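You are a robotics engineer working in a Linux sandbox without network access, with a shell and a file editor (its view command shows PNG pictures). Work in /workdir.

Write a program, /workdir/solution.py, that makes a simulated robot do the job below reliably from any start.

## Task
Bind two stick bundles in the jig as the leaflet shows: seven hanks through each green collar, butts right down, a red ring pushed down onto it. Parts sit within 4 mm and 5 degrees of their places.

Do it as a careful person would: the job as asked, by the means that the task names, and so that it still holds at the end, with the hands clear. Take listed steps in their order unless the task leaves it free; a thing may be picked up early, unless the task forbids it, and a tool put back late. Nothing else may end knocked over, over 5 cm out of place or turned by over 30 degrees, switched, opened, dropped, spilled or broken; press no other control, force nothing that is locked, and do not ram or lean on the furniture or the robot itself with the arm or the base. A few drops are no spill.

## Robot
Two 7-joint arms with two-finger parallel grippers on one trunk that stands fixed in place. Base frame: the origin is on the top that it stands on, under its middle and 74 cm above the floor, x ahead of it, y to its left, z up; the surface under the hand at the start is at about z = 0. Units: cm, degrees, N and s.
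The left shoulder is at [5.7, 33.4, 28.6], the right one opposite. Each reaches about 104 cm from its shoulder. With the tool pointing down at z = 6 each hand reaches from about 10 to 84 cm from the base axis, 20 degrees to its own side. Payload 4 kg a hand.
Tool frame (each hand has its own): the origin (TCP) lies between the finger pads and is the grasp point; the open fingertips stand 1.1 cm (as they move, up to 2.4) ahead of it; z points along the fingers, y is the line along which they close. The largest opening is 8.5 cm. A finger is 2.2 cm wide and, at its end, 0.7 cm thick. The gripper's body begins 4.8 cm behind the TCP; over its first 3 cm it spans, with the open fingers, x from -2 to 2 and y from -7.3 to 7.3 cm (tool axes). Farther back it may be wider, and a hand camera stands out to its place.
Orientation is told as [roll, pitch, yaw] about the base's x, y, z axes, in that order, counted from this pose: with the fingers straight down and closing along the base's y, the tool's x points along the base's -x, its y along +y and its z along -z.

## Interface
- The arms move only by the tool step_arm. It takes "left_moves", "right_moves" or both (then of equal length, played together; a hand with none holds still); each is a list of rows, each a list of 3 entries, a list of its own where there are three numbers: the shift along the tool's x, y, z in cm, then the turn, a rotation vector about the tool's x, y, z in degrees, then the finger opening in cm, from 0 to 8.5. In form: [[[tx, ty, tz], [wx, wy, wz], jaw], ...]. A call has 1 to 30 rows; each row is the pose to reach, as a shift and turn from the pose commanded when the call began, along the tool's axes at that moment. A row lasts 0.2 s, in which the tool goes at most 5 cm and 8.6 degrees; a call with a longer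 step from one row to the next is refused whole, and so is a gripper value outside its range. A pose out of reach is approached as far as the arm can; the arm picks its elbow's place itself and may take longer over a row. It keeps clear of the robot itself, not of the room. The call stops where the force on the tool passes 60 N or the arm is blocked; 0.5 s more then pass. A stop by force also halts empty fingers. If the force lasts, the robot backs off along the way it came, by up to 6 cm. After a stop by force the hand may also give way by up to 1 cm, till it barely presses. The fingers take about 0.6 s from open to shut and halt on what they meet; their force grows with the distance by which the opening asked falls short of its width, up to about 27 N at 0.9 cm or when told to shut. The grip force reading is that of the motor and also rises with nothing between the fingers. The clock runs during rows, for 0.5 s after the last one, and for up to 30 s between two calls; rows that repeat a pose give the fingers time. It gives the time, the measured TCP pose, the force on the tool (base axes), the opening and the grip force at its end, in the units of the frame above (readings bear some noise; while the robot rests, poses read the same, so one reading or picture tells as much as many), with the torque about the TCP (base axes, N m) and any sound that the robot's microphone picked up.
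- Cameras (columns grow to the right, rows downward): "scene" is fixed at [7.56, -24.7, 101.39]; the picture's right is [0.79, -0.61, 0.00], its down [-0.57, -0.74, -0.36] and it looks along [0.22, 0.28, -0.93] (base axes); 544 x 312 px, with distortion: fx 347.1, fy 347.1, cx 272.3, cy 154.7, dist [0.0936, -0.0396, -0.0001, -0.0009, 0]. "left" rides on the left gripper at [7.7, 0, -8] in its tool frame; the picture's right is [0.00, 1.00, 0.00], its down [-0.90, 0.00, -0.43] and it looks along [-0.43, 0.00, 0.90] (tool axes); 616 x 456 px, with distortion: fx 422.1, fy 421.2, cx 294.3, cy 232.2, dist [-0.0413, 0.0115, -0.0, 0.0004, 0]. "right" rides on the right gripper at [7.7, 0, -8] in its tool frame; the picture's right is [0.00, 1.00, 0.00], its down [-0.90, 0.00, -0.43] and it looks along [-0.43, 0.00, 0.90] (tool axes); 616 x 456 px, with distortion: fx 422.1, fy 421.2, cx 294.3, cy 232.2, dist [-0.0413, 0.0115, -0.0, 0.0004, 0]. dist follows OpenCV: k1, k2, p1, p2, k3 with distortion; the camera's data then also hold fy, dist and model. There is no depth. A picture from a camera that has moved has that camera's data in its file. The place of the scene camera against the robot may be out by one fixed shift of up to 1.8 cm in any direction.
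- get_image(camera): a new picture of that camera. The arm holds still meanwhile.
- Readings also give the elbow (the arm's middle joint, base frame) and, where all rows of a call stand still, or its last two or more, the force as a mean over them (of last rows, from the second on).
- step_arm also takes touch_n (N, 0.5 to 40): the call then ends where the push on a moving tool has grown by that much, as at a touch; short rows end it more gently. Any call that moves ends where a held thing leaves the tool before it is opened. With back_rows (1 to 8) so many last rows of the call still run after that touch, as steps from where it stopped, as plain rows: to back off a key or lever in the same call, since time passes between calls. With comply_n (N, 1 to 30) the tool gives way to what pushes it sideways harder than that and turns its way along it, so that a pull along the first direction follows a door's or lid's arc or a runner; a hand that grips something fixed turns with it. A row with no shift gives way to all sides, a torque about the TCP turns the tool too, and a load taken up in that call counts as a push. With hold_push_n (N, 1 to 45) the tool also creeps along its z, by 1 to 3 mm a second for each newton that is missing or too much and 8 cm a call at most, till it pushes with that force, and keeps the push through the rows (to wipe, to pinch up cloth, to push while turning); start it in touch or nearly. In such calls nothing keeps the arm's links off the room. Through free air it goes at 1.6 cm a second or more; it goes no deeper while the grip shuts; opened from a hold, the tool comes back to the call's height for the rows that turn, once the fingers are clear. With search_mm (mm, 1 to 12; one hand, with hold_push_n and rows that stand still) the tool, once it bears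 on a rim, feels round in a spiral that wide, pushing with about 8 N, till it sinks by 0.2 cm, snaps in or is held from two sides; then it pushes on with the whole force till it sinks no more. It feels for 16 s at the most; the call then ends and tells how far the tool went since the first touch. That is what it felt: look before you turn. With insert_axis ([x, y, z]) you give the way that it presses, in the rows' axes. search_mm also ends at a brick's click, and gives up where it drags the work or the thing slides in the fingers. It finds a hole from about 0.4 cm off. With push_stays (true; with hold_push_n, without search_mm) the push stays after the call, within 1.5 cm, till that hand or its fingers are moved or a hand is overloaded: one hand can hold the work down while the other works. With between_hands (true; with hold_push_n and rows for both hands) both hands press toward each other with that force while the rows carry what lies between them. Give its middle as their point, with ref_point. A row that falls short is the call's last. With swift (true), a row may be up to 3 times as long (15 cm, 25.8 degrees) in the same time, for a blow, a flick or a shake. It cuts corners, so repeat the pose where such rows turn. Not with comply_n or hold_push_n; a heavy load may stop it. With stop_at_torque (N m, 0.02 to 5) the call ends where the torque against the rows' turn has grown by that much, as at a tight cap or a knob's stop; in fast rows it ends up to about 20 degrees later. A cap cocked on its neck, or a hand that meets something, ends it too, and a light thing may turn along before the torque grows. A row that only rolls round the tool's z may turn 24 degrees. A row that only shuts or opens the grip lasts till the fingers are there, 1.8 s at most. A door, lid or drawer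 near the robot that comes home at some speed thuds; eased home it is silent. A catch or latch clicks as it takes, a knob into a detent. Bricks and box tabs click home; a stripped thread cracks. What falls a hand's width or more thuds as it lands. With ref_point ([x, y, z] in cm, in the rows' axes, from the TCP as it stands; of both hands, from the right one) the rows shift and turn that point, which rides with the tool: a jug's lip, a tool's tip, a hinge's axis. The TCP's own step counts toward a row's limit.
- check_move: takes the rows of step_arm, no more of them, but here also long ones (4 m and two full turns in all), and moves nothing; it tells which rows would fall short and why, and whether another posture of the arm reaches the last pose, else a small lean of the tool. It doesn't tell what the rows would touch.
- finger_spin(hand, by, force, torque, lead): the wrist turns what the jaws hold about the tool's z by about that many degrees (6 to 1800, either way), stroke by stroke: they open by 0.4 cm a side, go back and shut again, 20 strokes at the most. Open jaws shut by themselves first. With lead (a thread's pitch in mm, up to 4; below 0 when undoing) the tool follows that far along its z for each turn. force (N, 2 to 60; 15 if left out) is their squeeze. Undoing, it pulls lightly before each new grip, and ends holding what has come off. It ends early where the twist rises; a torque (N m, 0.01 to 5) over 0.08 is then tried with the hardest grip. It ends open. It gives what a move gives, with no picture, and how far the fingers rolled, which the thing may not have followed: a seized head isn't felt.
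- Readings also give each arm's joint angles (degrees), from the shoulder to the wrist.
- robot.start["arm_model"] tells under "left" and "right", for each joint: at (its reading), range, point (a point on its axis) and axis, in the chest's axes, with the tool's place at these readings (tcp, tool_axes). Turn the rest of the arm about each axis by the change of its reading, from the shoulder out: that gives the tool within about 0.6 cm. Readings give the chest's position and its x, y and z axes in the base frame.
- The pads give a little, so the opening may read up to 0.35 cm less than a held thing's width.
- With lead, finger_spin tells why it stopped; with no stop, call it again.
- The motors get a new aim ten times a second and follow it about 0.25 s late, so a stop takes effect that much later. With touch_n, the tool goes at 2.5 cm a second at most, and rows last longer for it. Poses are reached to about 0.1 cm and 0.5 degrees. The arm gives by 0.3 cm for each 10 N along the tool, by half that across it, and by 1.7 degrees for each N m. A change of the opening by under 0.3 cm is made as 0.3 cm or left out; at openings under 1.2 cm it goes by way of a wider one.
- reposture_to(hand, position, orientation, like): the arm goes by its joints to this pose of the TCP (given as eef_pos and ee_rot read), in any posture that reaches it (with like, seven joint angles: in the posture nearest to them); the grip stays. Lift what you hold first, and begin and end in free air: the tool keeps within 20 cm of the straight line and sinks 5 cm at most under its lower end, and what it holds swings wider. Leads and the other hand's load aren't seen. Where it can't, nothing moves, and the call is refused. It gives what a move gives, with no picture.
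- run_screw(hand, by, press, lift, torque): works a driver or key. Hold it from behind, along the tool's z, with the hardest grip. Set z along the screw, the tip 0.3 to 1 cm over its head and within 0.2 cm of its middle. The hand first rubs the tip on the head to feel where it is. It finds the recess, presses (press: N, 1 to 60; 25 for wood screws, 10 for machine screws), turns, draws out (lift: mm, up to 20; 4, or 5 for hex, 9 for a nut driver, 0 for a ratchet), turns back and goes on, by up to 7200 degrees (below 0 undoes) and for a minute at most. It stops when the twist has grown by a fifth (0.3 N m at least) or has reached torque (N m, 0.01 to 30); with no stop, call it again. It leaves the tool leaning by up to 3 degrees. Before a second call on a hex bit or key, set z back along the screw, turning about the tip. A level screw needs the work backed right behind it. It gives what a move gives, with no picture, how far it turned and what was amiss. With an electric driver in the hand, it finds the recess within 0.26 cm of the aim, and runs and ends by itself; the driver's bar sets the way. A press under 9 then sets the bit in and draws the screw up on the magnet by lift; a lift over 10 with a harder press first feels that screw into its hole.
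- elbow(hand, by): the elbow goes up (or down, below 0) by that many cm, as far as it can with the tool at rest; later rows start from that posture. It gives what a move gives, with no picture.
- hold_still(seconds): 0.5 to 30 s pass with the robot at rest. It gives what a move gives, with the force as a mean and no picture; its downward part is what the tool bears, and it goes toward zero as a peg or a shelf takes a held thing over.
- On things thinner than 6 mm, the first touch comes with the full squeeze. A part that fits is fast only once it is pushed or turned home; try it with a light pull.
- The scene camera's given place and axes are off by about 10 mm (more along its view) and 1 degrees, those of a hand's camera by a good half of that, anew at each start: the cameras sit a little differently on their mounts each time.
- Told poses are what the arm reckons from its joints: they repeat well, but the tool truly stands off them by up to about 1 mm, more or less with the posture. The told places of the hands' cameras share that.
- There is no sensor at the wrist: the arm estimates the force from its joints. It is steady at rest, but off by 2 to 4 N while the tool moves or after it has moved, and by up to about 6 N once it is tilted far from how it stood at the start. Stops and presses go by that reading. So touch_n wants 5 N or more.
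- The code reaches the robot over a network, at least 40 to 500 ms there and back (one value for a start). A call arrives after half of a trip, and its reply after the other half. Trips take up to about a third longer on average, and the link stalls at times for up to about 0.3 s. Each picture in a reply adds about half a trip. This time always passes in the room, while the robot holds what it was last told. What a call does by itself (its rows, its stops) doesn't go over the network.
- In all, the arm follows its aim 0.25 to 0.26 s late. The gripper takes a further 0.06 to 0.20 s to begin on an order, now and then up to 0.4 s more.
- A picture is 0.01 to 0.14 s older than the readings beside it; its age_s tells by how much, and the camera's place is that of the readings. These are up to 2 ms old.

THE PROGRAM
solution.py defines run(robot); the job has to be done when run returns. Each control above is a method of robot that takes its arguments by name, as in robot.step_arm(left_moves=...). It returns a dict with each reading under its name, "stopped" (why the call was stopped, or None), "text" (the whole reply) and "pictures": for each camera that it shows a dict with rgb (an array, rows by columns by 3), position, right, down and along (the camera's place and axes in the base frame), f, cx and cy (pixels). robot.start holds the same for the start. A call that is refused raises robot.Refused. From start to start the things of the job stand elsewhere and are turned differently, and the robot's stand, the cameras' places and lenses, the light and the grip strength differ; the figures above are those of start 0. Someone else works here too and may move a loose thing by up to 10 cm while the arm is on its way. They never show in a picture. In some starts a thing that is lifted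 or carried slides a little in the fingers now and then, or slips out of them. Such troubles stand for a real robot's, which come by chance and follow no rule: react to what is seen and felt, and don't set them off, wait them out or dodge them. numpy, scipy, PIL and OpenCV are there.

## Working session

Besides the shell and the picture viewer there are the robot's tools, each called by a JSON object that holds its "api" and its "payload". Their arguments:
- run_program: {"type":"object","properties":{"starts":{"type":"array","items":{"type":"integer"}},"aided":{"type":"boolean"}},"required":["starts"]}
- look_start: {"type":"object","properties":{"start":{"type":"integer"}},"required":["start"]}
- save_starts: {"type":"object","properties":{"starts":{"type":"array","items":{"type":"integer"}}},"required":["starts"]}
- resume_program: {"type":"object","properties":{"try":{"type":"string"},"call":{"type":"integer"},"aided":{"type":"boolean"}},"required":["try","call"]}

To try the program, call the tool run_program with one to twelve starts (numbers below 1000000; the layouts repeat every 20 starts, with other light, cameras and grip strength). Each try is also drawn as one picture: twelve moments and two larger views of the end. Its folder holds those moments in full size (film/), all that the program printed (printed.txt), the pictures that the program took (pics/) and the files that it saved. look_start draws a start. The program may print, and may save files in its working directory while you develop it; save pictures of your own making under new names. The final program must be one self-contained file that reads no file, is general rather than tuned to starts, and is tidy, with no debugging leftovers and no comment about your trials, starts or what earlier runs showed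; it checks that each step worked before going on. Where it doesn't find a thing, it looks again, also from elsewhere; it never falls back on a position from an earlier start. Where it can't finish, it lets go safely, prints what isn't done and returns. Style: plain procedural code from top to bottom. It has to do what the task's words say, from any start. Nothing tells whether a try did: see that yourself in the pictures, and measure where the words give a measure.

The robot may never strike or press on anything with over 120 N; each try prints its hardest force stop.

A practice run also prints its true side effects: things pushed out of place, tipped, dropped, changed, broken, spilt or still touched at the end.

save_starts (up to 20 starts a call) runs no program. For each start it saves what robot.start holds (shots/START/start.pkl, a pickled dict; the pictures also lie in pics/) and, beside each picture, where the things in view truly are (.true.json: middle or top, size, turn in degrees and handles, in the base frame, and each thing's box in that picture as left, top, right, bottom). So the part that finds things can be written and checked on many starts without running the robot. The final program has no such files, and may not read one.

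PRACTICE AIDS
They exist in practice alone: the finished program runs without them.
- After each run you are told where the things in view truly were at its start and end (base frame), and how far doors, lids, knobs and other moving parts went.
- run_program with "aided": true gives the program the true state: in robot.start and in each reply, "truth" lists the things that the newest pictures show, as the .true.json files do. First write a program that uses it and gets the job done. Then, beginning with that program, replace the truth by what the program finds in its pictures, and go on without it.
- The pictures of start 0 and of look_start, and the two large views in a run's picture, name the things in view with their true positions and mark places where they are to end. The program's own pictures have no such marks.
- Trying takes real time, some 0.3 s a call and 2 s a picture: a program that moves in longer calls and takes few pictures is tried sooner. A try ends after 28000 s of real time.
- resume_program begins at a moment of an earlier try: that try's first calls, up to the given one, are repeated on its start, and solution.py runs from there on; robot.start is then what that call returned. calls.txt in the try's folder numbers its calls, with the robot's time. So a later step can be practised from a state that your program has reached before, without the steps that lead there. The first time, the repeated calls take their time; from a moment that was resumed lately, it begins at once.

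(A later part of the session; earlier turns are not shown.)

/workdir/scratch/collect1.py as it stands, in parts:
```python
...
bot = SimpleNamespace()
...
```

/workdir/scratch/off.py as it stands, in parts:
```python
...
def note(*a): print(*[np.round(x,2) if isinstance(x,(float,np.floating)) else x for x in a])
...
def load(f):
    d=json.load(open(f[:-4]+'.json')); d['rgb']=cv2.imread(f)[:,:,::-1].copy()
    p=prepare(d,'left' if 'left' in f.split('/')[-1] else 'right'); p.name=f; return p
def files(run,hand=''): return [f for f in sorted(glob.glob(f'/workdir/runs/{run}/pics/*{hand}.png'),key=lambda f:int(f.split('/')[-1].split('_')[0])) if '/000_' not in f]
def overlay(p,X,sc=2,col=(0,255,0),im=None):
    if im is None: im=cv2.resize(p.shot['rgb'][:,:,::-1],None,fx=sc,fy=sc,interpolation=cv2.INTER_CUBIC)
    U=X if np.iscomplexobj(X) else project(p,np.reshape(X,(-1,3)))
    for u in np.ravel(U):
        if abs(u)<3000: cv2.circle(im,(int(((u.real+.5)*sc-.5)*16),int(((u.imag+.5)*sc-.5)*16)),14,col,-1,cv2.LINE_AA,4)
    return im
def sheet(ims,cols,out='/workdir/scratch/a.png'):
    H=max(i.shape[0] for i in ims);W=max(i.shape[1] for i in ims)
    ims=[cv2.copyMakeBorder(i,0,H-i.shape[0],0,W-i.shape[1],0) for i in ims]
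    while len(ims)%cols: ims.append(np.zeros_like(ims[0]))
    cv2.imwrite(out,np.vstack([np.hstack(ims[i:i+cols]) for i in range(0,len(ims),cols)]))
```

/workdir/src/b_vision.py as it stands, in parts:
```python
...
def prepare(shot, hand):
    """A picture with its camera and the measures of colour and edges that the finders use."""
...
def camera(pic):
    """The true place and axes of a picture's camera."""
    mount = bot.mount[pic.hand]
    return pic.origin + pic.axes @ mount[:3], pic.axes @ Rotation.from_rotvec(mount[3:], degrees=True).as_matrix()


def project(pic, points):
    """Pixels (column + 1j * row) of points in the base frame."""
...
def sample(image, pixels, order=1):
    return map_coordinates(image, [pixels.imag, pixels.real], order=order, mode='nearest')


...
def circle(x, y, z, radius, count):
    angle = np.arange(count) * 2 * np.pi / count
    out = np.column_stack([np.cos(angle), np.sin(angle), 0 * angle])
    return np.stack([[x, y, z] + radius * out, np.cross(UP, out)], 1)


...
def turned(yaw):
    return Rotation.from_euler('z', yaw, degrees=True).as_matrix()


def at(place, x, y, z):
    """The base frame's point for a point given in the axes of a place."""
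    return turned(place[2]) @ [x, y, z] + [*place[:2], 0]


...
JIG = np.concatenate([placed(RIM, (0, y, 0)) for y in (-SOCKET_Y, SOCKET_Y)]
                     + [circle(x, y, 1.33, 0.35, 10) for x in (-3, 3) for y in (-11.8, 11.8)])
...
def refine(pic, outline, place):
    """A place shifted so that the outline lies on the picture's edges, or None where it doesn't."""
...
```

{"api": "run_program", "payload": {"starts": [3]}}

```text
start 3: the program ran to its end; ended at 26 s after 13 calls; force stops 0; side effects: none; picture: runs/010_start3/film.png
truly, at the start (base frame, cm): palm stick hank middle [42.6, 34.5, 13.3], turned -90.0 degrees; palm stick hank middle [42.6, 29.5, 13.3], turned -90.0 degrees; palm stick hank middle [42.6, 24.5, 13.3], turned -90.0 degrees; palm stick hank middle [42.6, 19.5, 13.3], turned -90.0 degrees; palm stick hank middle [37.6, 32.0, 13.3], turned -90.0 degrees; palm stick hank middle [37.6, 27.0, 13.3], turned -90.0 degrees; palm stick hank middle [37.6, 22.0, 13.3], turned -90.0 degrees; green raffia collar middle [21.2, -0.3, 1.4], turned -89.0 degrees; red raffia ring middle [12.2, 15.9, 0.8], turned 55.0 degrees; palm stick hank middle [42.6, -17.5, 13.3], turned -90.0 degrees; palm stick hank middle [42.6, -22.5, 13.3], turned -90.0 degrees; palm stick hank middle [42.6, -27.5, 13.3], turned -90.0 degrees; palm stick hank middle [42.6, -32.5, 13.3], turned -90.0 degrees; palm stick hank middle [37.6, -20.0, 13.3], turned -90.0 degrees; palm stick hank middle [37.6, -25.0, 13.3], turned -90.0 degrees; palm stick hank middle [37.6, -30.0, 13.3], turned -90.0 degrees
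truly, at the end (base frame, cm): palm stick hank middle [42.6, 34.5, 13.3], turned -90.0 degrees; palm stick hank middle [42.6, 29.5, 13.3], turned -90.0 degrees; palm stick hank middle [42.6, 24.5, 13.3], turned -90.0 degrees; palm stick hank middle [42.6, 19.5, 13.3], turned -90.0 degrees; palm stick hank middle [37.6, 32.0, 13.3], turned -90.0 degrees; palm stick hank middle [37.6, 27.0, 13.3], turned -90.0 degrees; palm stick hank middle [37.6, 22.0, 13.3], turned -90.0 degrees; green raffia collar middle [21.2, -0.3, 1.4], turned -89.0 degrees; red raffia ring middle [12.2, 15.9, 0.8], turned 55.0 degrees; palm stick hank middle [42.6, -17.5, 13.3], turned -90.0 degrees; palm stick hank middle [42.6, -22.5, 13.3], turned -90.0 degrees; palm stick hank middle [42.6, -27.5, 13.3], turned -90.0 degrees; palm stick hank middle [42.6, -32.5, 13.3], turned -90.0 degrees; palm stick hank middle [37.6, -20.0, 13.3], turned -90.0 degrees; palm stick hank middle [37.6, -25.0, 13.3], turned -90.0 degrees; palm stick hank middle [37.6, -30.0, 13.3], turned -90.0 degrees
```

```bash
cd /workdir; cat > scratch/t8.py <<'E'
exec(open('/workdir/scratch/off.py').read())
import pickle
cal=pickle.load(open('scratch/cal.pkl','rb')); bot.mount['left']=cal['009_start3','left'][1]
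ims=[]
for f in files('010_start3'):
    p=load(f); im=overlay(p,np.array([[35+x,-8,34+z] for x in range(-10,11,2) for z in range(-4,25,2)]),2,(0,0,255))
    im=overlay(p,np.array([[35,-8,34+z] for z in (0,10,20)]),2,(0,255,0),im); ims.append(im[0:700,250:950])
sheet(ims,2)
E
python3 scratch/t8.py
```

```text
(no output)
```

View /workdir/scratch/a.png

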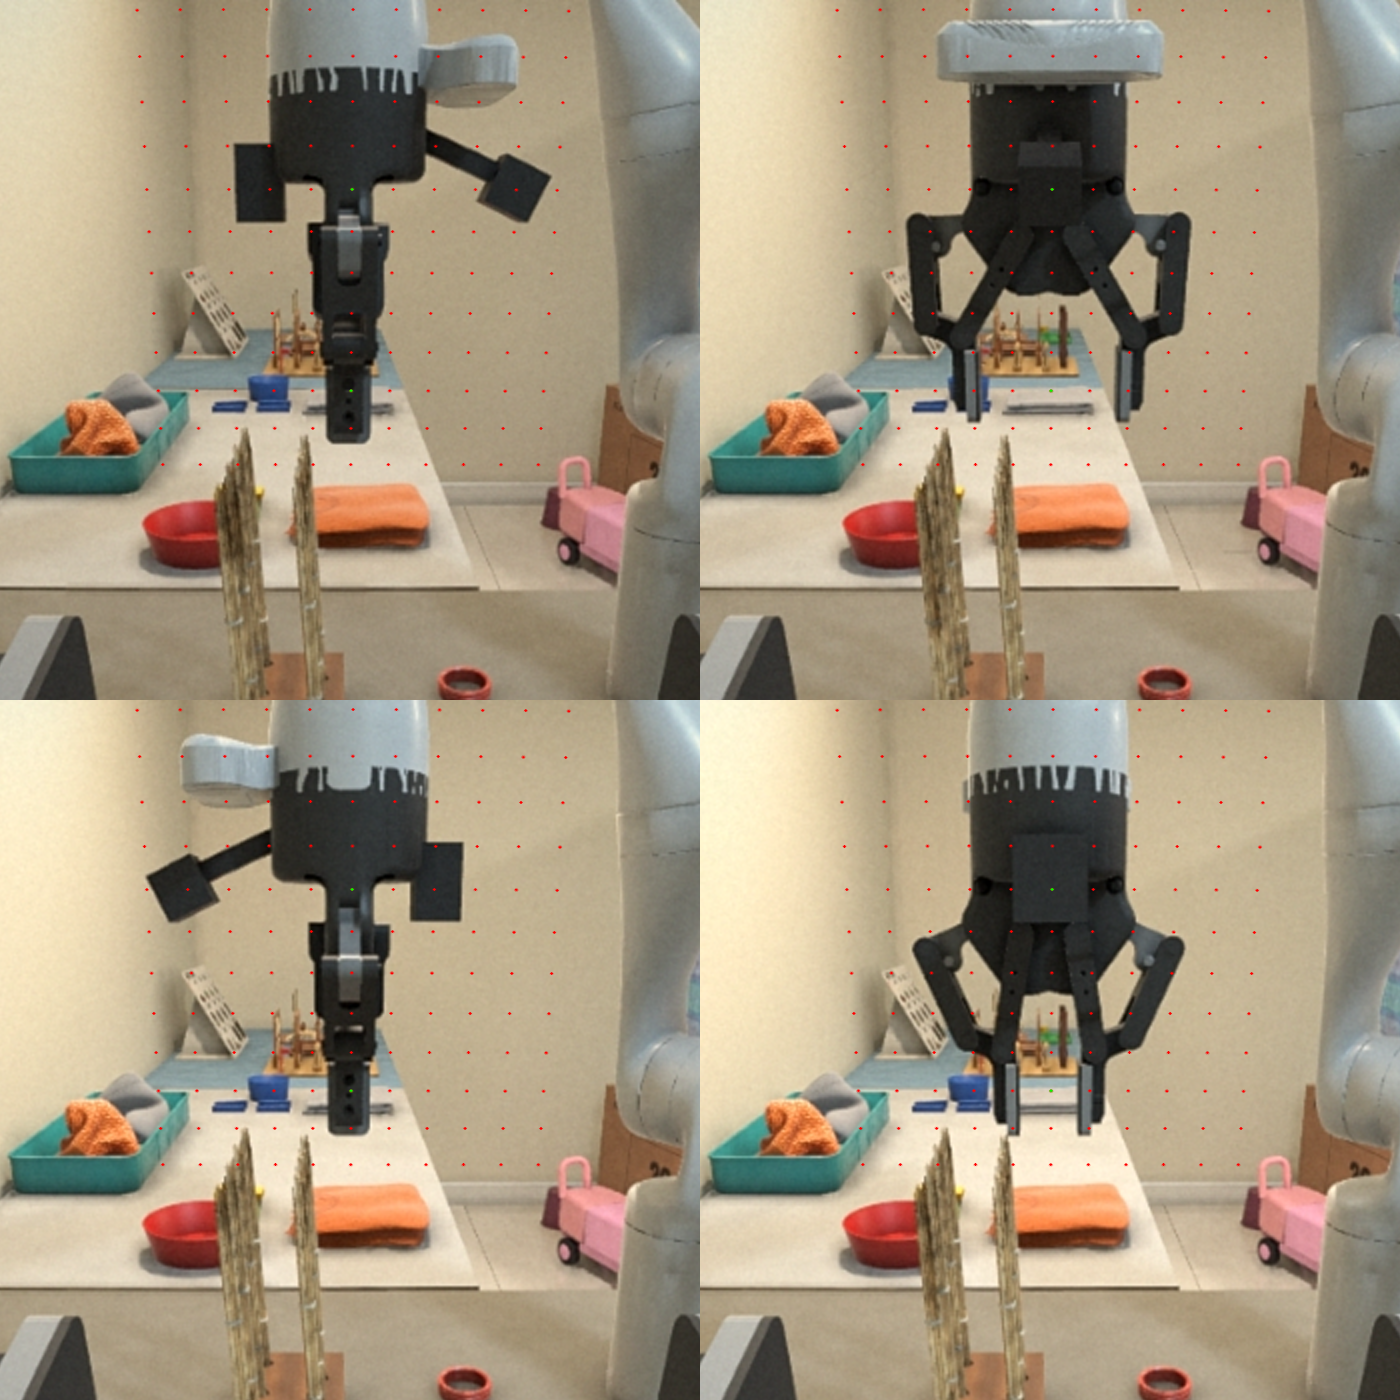

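```bash
cd /workdir; cat > src/a_head.py <<'E'
"""Bind two stick bundles in the jig: collars, centre hanks, outer hanks, rings.

Lengths are in cm and angles in degrees. A hand's pose is (x, y, z, yaw, pitch), so its fingers
always close along a level line. A place on the table is (x, y, yaw). Collars and rings are "bands".
Each hand serves the socket and the rack on its own side.
"""
from itertools import combinations, product
from types import SimpleNamespace

import cv2
import numpy as np
from scipy.ndimage import gaussian_filter1d, map_coordinates, maximum_filter
from scipy.optimize import least_squares, minimize
from scipy.spatial import KDTree
from scipy.spatial.transform import Rotation

# The robot.
SIDE = {'left': 1, 'right': -1}
OTHER = {'left': 'right', 'right': 'left'}
CAMERA = np.array([7.7, 0, -8])
CAMERA_TILT = 25.7
UPPER_ARM, FOREARM, WRIST = 42.0, 31.4, 31.0
TRAVEL_Z = 34.0
UP = np.array([0, 0, 1.0])

# The jig, the racks and the parts.
SOCKET_Y, RIM_Z, LEDGE_Z, FLOOR_Z, CELL_PITCH = 7.0, 4.15, 3.4, 1.2, 1.37
RACK_OFFSET, RACK_Z, HOLE_FLOOR_Z = (5.0, 26.0), 4.0, 0.8
HOLES = [(2.5, -7.5), (-2.5, -5), (2.5, -2.5), (-2.5, 0), (2.5, 2.5), (-2.5, 5), (2.5, 7.5)]
BAND_R, BORE_R = 2.35, 2.07
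HEIGHT = {'collar': 2.8, 'ring': 1.6}
HANK_LENGTH, HANK_R, TIES = 25.0, 0.6, (7.8, 15.33)
COLLAR_TOP_Z = LEDGE_Z + HEIGHT['collar']
BUNDLE_TOP_Z = FLOOR_Z + HANK_LENGTH

bot = SimpleNamespace()


class Mishap(Exception):
    """A step went wrong and has to be begun again."""
E
cat >> src/b_vision.py <<'E'


# ---------------------------------------------------------------- a hank between the fingers

def peaks(profile):
    """A profile in units of its usual spread."""
    return profile / (1.5 * np.median(abs(profile)) + 1e-9)


def fit_hank(pic, grip, axes, length):
    """Measures a hank that hangs from the grip point along the z of axes, about length long.

    Returns its butt, the direction from top to butt, and how clearly both ties showed.
    """
    eye = (camera(pic)[0] - grip) @ axes

    def seen(image, x, y, z):
        return sample(image, project(pic, grip + np.stack(np.broadcast_arrays(x, y, z), -1) @ axes.T))

    # Sideways: the straight strip that stands out best.
    zs, ys = np.arange(5, length - 1, 0.4), np.arange(-2.5, 2.51, 0.025)
    strip = 0
    for image in (pic.yellow, -0.3 * pic.log[..., 2]):
        slope = np.clip(gaussian_filter1d(seen(image, 0, ys, zs[:, None]), 2.5, order=1), -0.03, 0.03)
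        strip = strip + np.roll(slope, 23, 1) - np.roll(slope, -23, 1)
    y_top, y_butt = np.meshgrid(np.arange(-0.5, 0.51, 0.02), np.arange(-1.5, 1.51, 0.02))
    line = y_top[..., None] + (y_butt - y_top)[..., None] * zs / length
    score = map_coordinates(strip, [np.indices(line.shape)[2], (line - ys[0]) / 0.025], order=1).mean(-1)
    y_top, y_butt = y_top.flat[score.argmax()], y_butt.flat[score.argmax()]

    # Lengthways: the white ties and the butt, by the angle under which the camera sees them.
    def bearing(x, z):
        return np.degrees(np.arctan2(eye[0] - HANK_R - x, z - eye[2]))

    rays = np.arange(1, 40, 0.02)
    slant = np.tan(np.radians(rays))[:, None]
    depth = np.minimum((eye[0] - HANK_R) / slant, length - eye[2])
    round_ = np.radians(np.linspace(-50, 50, 13))
    front = (eye[0] - depth * slant + HANK_R * (np.cos(round_) - 1),
             y_top + (y_butt - y_top) * (eye[2] + depth) / length + HANK_R * np.sin(round_), eye[2] + depth)
    straw = seen(pic.yellow, *front).mean(1)
    tie = peaks(gaussian_filter1d(straw - 0.5 * seen(pic.log[..., 2], *front).mean(1), 9, order=2))
    butt = peaks(gaussian_filter1d(straw, 12, order=1))

    def marks(x_top, x_butt, slide):
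        return [bearing(x_butt + (x_top - x_butt) * h / length, length + slide - h) for h in (0, *TIES)]

    grid = np.meshgrid(np.arange(-0.8, 0.81, 0.1), np.arange(-5, 5, 0.04), np.arange(-1.5, 2.6, 0.1))
    score = sum(weight * np.arcsinh(np.interp(mark, rays, profile) / 2)
                for mark, profile, weight in zip(marks(*grid), (butt, tie, tie), (0.7, 1, 1)))
    score -= 0.15 * sum(np.log1p((values / 0.3) ** 2) for values in grid)
    guess = [values.flat[score.argmax()] for values in grid]
    found = [np.where(abs(rays - mark) < 0.3, profile, -np.inf).argmax()
             for mark, profile in zip(marks(*guess), (butt, tie, tie))]
    v = least_squares(lambda v: np.r_[(marks(*v) - rays[found]) / [0.15, 0.04, 0.06], v[0] / 0.25, v[2] / 0.15],
                      guess, loss='cauchy').x
    end = grip + axes @ [v[1], y_butt, length + v[2]]
    down = end - grip - axes @ [v[0], y_top, 0]
    note('hank', np.array(guess), v, np.array([y_top, y_butt]), marks(*v) - rays[found], np.array([butt[found[0]], *tie[found[1:]]]))
    return end, down / np.linalg.norm(down), tie[found[1:]].min()
E
cat > src/c_motion.py <<'E'


# ---------------------------------------------------------------- moving

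def tool_axes(pose):
    pose = np.asarray(pose, float)
    return Rotation.from_euler('yz', pose[..., [4, 3]], degrees=True).as_matrix() * [-1, 1, -1]


def measured(hand):
    """The tool's point and axes as the arm reads them."""
    turn = Rotation.from_euler('xyz', bot.now[hand + '_ee_rot'], degrees=True)
    return np.array(bot.now[hand + '_eef_pos']), turn.as_matrix() * [-1, 1, -1]


def width(hand):
    return bot.now[hand + '_gripper_width']


def between(poses, step, turn):
    """Poses along the straight lines through the given ones, without the first."""
    parts = [np.linspace(a, b, int(max(np.linalg.norm(b[:3] - a[:3]) / step, np.linalg.norm(b[3:] - a[3:]) / turn)) + 2)[1:]
             for a, b in zip(poses, poses[1:])]
    return np.concatenate(parts)


def play(hand, way, **until):
    """One call of the arm along the way. Keeps track of the commanded pose; tells whether it got there."""
    point, axes = bot.sent[hand]
    rows = [[((pose[:3] - point) @ axes).tolist(),
             Rotation.from_matrix(axes.T @ tool_axes(pose)).as_rotvec(degrees=True).tolist(), bot.jaw[hand]]
            for pose in way]
    bot.now = bot.robot.step_arm(**{hand + '_moves': rows}, **until)
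    reached = way[-1]
    if bot.now['stopped']:
        line = between([bot.aim[hand], *way], 0.05, 0.2)
        point, axes = measured(hand)
        off = np.linalg.norm(line[:, :3] - point, axis=1) + 5 * np.linalg.norm(tool_axes(line) - axes, axis=(1, 2))
        reached = line[off.argmin()]
    bot.aim[hand], bot.sent[hand] = reached, (reached[:3], tool_axes(reached))
    return not bot.now['stopped']


def move(hand, *poses, step=4.0, touch=None):
    """Goes through the poses; short ones keep the angles before them. With touch (N), False tells of one."""
    full = [bot.aim[hand]]
    for pose in poses:
        full.append(np.array([*pose, *full[-1][len(pose):]], float))
    way = between(full, step, 7.5)
    for first in range(0, len(way), 30):
        arrived = play(hand, way[first:first + 30], **({'touch_n': touch} if touch else {}))
        if bot.held[hand] and width(hand) < 0.5 * bot.held[hand]:
            bot.held[hand] = 0
            raise Mishap('the part slipped out of the fingers')
        if not arrived and touch:
            return False
        if not arrived:
            raise Mishap(bot.now['stopped'])
    if not touch and astray(hand):
        bot.sent[hand] = measured(hand)
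        play(hand, way[-1:])
        if astray(hand):
            bot.sent[hand] = measured(hand)
            raise Mishap('the arm did not reach its pose')
    return True


def astray(hand):
    point, axes = measured(hand)
    turn = Rotation.from_matrix(axes.T @ bot.sent[hand][1]).magnitude()
    return np.linalg.norm(point - bot.sent[hand][0]) > 0.3 or np.degrees(turn) > 1.0


def shifted(pose, shift):
    return pose + np.r_[shift, 0, 0]


def lifted(pose, z):
    return shifted(pose, UP * max(0, z - pose[2]))


def jaws(hand, opening):
    """Sets the opening and returns the width reached."""
    bot.jaw[hand], bot.held[hand] = float(opening), 0
    play(hand, [bot.aim[hand]])
    return width(hand)


def grasp(hand, least, most):
    """Shuts the fingers on a part whose width has to lie between least and most."""
    opening = bot.jaw[hand]
    if not least < jaws(hand, 0) < most:
        jaws(hand, opening)
        raise Mishap('the fingers did not close on the part')
    bot.held[hand] = width(hand)


def in_tool(hand, point):
    origin, axes = measured(hand)
    return (point - origin) @ axes


def in_base(hand, point):
    origin, axes = measured(hand)
    return origin + axes @ point


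def steered(hand, point, target):
    """The pose that brings a point of the tool to the target, at the present angles."""
    return shifted(bot.aim[hand], target - in_base(hand, point))


def look(hand):
    return prepare(bot.robot.get_image(camera=hand)['pictures'][hand], hand)


def view(target, height, yaw, pitch):
    """The pose in which the camera looks at a spot of the table from a height."""
    axes = tool_axes([0, 0, 0, yaw, pitch])
    along = axes @ [-np.sin(np.radians(CAMERA_TILT)), 0, np.cos(np.radians(CAMERA_TILT))]
    return np.array([*([*target[:2], 0] + along * height / along[2] - axes @ CAMERA), yaw, pitch])


def park(hand):
    """Raises the hand, takes it aside and sets the arm in its elbow-up posture."""
    home = np.array([38, 42 * SIDE[hand], 44, 90 * SIDE[hand], 0.0])
    move(hand, lifted(bot.aim[hand], home[2]))
    bot.now = bot.robot.reposture_to(hand=hand, position=home[:3].tolist(), orientation=[0, 0, home[3]],
                                     like=[-16, 3, 0, 80, 0, 98, 106])
    bot.aim[hand], bot.sent[hand] = home, (home[:3], tool_axes(home))


def take_turn(hand):
    """Clears the work area for a hand."""
    if bot.working == OTHER[hand]:
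        park(OTHER[hand])
    bot.working = hand


# ---------------------------------------------------------------- keeping clear of things

def rod(a, b, radius):
    """A rod as a row of balls (x, y, z, radius)."""
    points = np.linspace(a, b, int(np.linalg.norm(np.subtract(a, b)) / radius) + 2)
    return np.column_stack([points, np.full(len(points), radius)])


HAND = np.concatenate([[(0, 0, -8, 3.0), (-4, 0, -10.2, 2.6), (7.9, 0, -10, 2.2), (0, 0, -WRIST, 5.5)],
                       rod((0, 0, -12), (0, 0, -27), 3.9)]
                      + [[(0, 4.1 * s, 0.5, 1.2), (0, 5 * s, -2.8, 2.0), (0, 5.2 * s, -7, 2.2), (5.8, 2.6 * s, -15.5, 2.6)]
                         for s in (-1, 1)])
ROBOT = np.concatenate([rod((0, 0, 0), (0, 0, 3), 5.8), rod((4.5, 0, 10), (-8, 0, 10), 3.5),
                        rod((1, 0, 10), (-13, 0, 66), 2.6)] + [rod((6, y, 0), (6, y, 29), 5.5) for y in (-33, 33)])


def obstacles(hand, spot):
    """What the hand has to keep clear of when it works on something that rests at the spot."""
    jig = bot.jig[hand]
    things = [rod(at(jig, x, -12, 0), at(jig, x, 12, 0), 1.3) for x in (-3, 3)]
    for side, s in SIDE.items():
        things += [rod(at(jig, 0, s * SOCKET_Y, 2), at(jig, 0, s * SOCKET_Y, 24.5 if bot.cells[side] else 3), 3.2)]
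        things += [rod(at(bot.rack[side], x, -7.5, 1.6), at(bot.rack[side], x, 7.5, 1.6), 2.5) for x in (-2.3, 2.3)]
        things += [rod(hole(side, i), hole(side, i) + [1.2, 0, 24.5], 1.4) for i in bot.holes[side]]
    things += [[(*centre[:2], 0.8, 2.6)] for centres in bot.bands.values() for centre in centres]
    things = np.concatenate(things)
    matter = (np.linalg.norm(things[:, :2] - spot[:2], axis=1) > 2.2) & (things[:, 2] + things[:, 3] > spot[2] + 0.8)
    y = 33 * SIDE[OTHER[hand]]
    return np.concatenate([things[matter], ROBOT, rod((6, y, 29), (8, y, 70), 5.5)])


def margins(hand, poses, things):
    """How far, at the worst of the poses, the arm keeps from things and from the ends of its joints."""
    axes, shoulder = tool_axes(poses), np.array([6, 33 * SIDE[hand], 28.6])
    wrist = poses[:, :3] - WRIST * axes[:, :, 2]
    span = np.linalg.norm(wrist - shoulder, axis=1, keepdims=True)
    out = (wrist - shoulder) / span
    normal = np.cross(UP, out) / np.linalg.norm(out[:, :2], axis=1, keepdims=True)
    cosine = np.clip((UPPER_ARM ** 2 + span ** 2 - FOREARM ** 2) / (2 * UPPER_ARM * span), -1, 1)
    elbow = shoulder + UPPER_ARM * (cosine * out + np.sqrt(1 - cosine ** 2) * np.cross(out, normal))
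    hinge = np.cross(wrist - elbow, axes[:, :, 2])

    def angle(a, b):
        return np.degrees(np.arctan2(np.linalg.norm(np.cross(a, b), axis=1), (a * b).sum(1)))

    bend = angle(wrist - elbow, axes[:, :, 2])
    joints = [span - 25, 70.5 - span, (bend - 10) / 4, (118 - bend) / 4,
              (130 - angle(hinge, normal)) / 4, (165 - angle(hinge, -axes[:, :, 1])) / 4]
    balls = np.concatenate([poses[:, None, :3] + HAND[:, :3] @ axes.transpose(0, 2, 1),
                            np.linspace(wrist, elbow, 6, axis=1)[:, 1:]], 1).reshape(-1, 3)
    radii = np.tile(np.r_[HAND[:, 3], [5.0] * 5], len(poses))
    distance, nearest = KDTree(things[:, :3]).query(balls, 6)
    ahead = (balls - [*bot.jig[hand][:2], 0]) @ turned(bot.jig[hand][2])
    leaflet = np.maximum(0.87 * (10.5 - ahead[:, 0]) + 0.5 * ahead[:, 2], ahead[:, 2] - 28)
    return np.array([((distance - things[nearest, 3]).min(1) - radii).min(), (leaflet - radii).min(),
                     *map(np.min, joints)])


def route(hand, goal, z):
    """The way to a pose: up to height z, across by way of the free space before the jig if that is far, and down."""
    start = lifted(bot.aim[hand], z)
    return [start, lifted(goal, z), goal]


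def best_way(hand, spot, ways):
    """Of several ways to work at a spot, the one that keeps clearest with the plainest pose."""
    things, scored = obstacles(hand, spot), []
    for way in ways:
        gaps = margins(hand, between([bot.aim[hand], *way], 3, 12), things)
        yaw, pitch = way[-1][3:]
        cost = (np.maximum(2.5 - gaps, 0) ** 2).sum() + abs(pitch) / 30 + abs(yaw - 90 * SIDE[hand]) / 200
        scored.append((gaps.min() < -0.3, cost + way[0][2] / 50, gaps, way))
    blocked, cost, gaps, way = min(scored, key=lambda entry: entry[:2])
    note('way', hand, spot, way[0][2], way[-1], cost, gaps)
    if blocked:
        raise Mishap('there is no clear way to the part')
    return way
E
cat > scratch/t9.py <<'E'
exec(open('/workdir/scratch/off.py').read())
import pickle
bot.mount['right']=np.array([0.176,0.747,0.046,-0.031,-0.473,0.389])
CT=np.array([[0,1,0],[-np.cos(np.radians(25.7)),0,-np.sin(np.radians(25.7))],[-np.sin(np.radians(25.7)),0,np.cos(np.radians(25.7))]]).T
ims=[]
for n in (44,65,88,112,136,155,175):
  for f in glob.glob(f'runs/006_start1/pics/{n:03d}_right.png'):
    p=load(f); R=p.axes@CT.T; R=Rotation.from_matrix(R).as_matrix(); g=p.origin-R@CAMERA
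    e,d,q=fit_hank(p,g,R,24.4)
    print(n,g,(e-g)@R,q, refine(p,JIG,np.array([34.68,.916,0])))
    ims.append(overlay(p,np.concatenate([circle(*(e-d*h),.6,24)[:,0] for h in (0,*TIES)]),3)[350:1200,750:1020])
sheet(ims,7)
E
python3 scratch/t9.py
```

```text
hank [-0.   -0.12 -0.1 ] [-0.05 -0.11 -0.01] [-0.06 -0.16] [-0.33  0.01 -0.01] [20.44 13.32 20.43]
refine [0.05 0.03] 103 0.79
44 [27.29 -6.07 31.96] [-0.11 -0.16 24.39] 13.321172 [34.73  0.95  0.  ]
hank [-0.   -0.12  0.  ] [-0.04 -0.08 -0.01] [-0.04 -0.14] [-0.33  0.01 -0.01] [20.34 13.21 20.85]
refine [0.03 0.04] 99 0.77
65 [27.3  -5.99 31.94] [-0.08 -0.14 24.39] 13.207474 [34.71  0.95  0.  ]
hank [-0.   -0.12  0.  ] [-0.01 -0.09 -0.01] [-0.04 -0.18] [-0.29  0.01 -0.01] [22.57 14.26 20.53]
refine [0.04 0.03] 101 0.8
88 [27.34 -6.   31.95] [-0.09 -0.18 24.39] 14.259515 [34.72  0.95  0.  ]
hank [-0.   -0.16 -0.1 ] [-0.08 -0.11 -0.02] [-0.04 -0.16] [-0.32  0.01 -0.01] [21.01 14.71 23.18]
refine [0.05 0.01] 104 0.81
112 [27.29 -6.02 31.97] [-0.11 -0.16 24.38] 14.710885 [34.73  0.93  0.  ]
hank [-0.   -0.12  0.  ] [-0.03 -0.08 -0.01] [-0.04 -0.16] [-0.34  0.01 -0.01] [19.34 13.66 22.33]
refine [0.03 0.03] 103 0.81
136 [27.36 -5.98 31.93] [-0.08 -0.16 24.39] 13.659054 [34.71  0.94  0.  ]
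hank [-0.   -0.24  0.  ] [-0.04 -0.19 -0.01] [-0.04 -0.16] [-0.27  0.01 -0.01] [21.25 13.17 23.06]
refine [0.04 0.07] 99 0.75
155 [27.33 -5.97 31.94] [-0.19 -0.16 24.39] 13.165087 [34.72  0.99  0.  ]
hank [-0.   -0.24 -0.1 ] [-0.08 -0.22 -0.02] [-0.04 -0.18] [-0.25  0.01 -0.01] [14.8  12.15 18.49]
refine [0.03 0.02] 101 0.73
175 [27.34 -5.94 31.97] [-0.22 -0.18 24.38] 12.149473 [34.71  0.94  0.  ]
```

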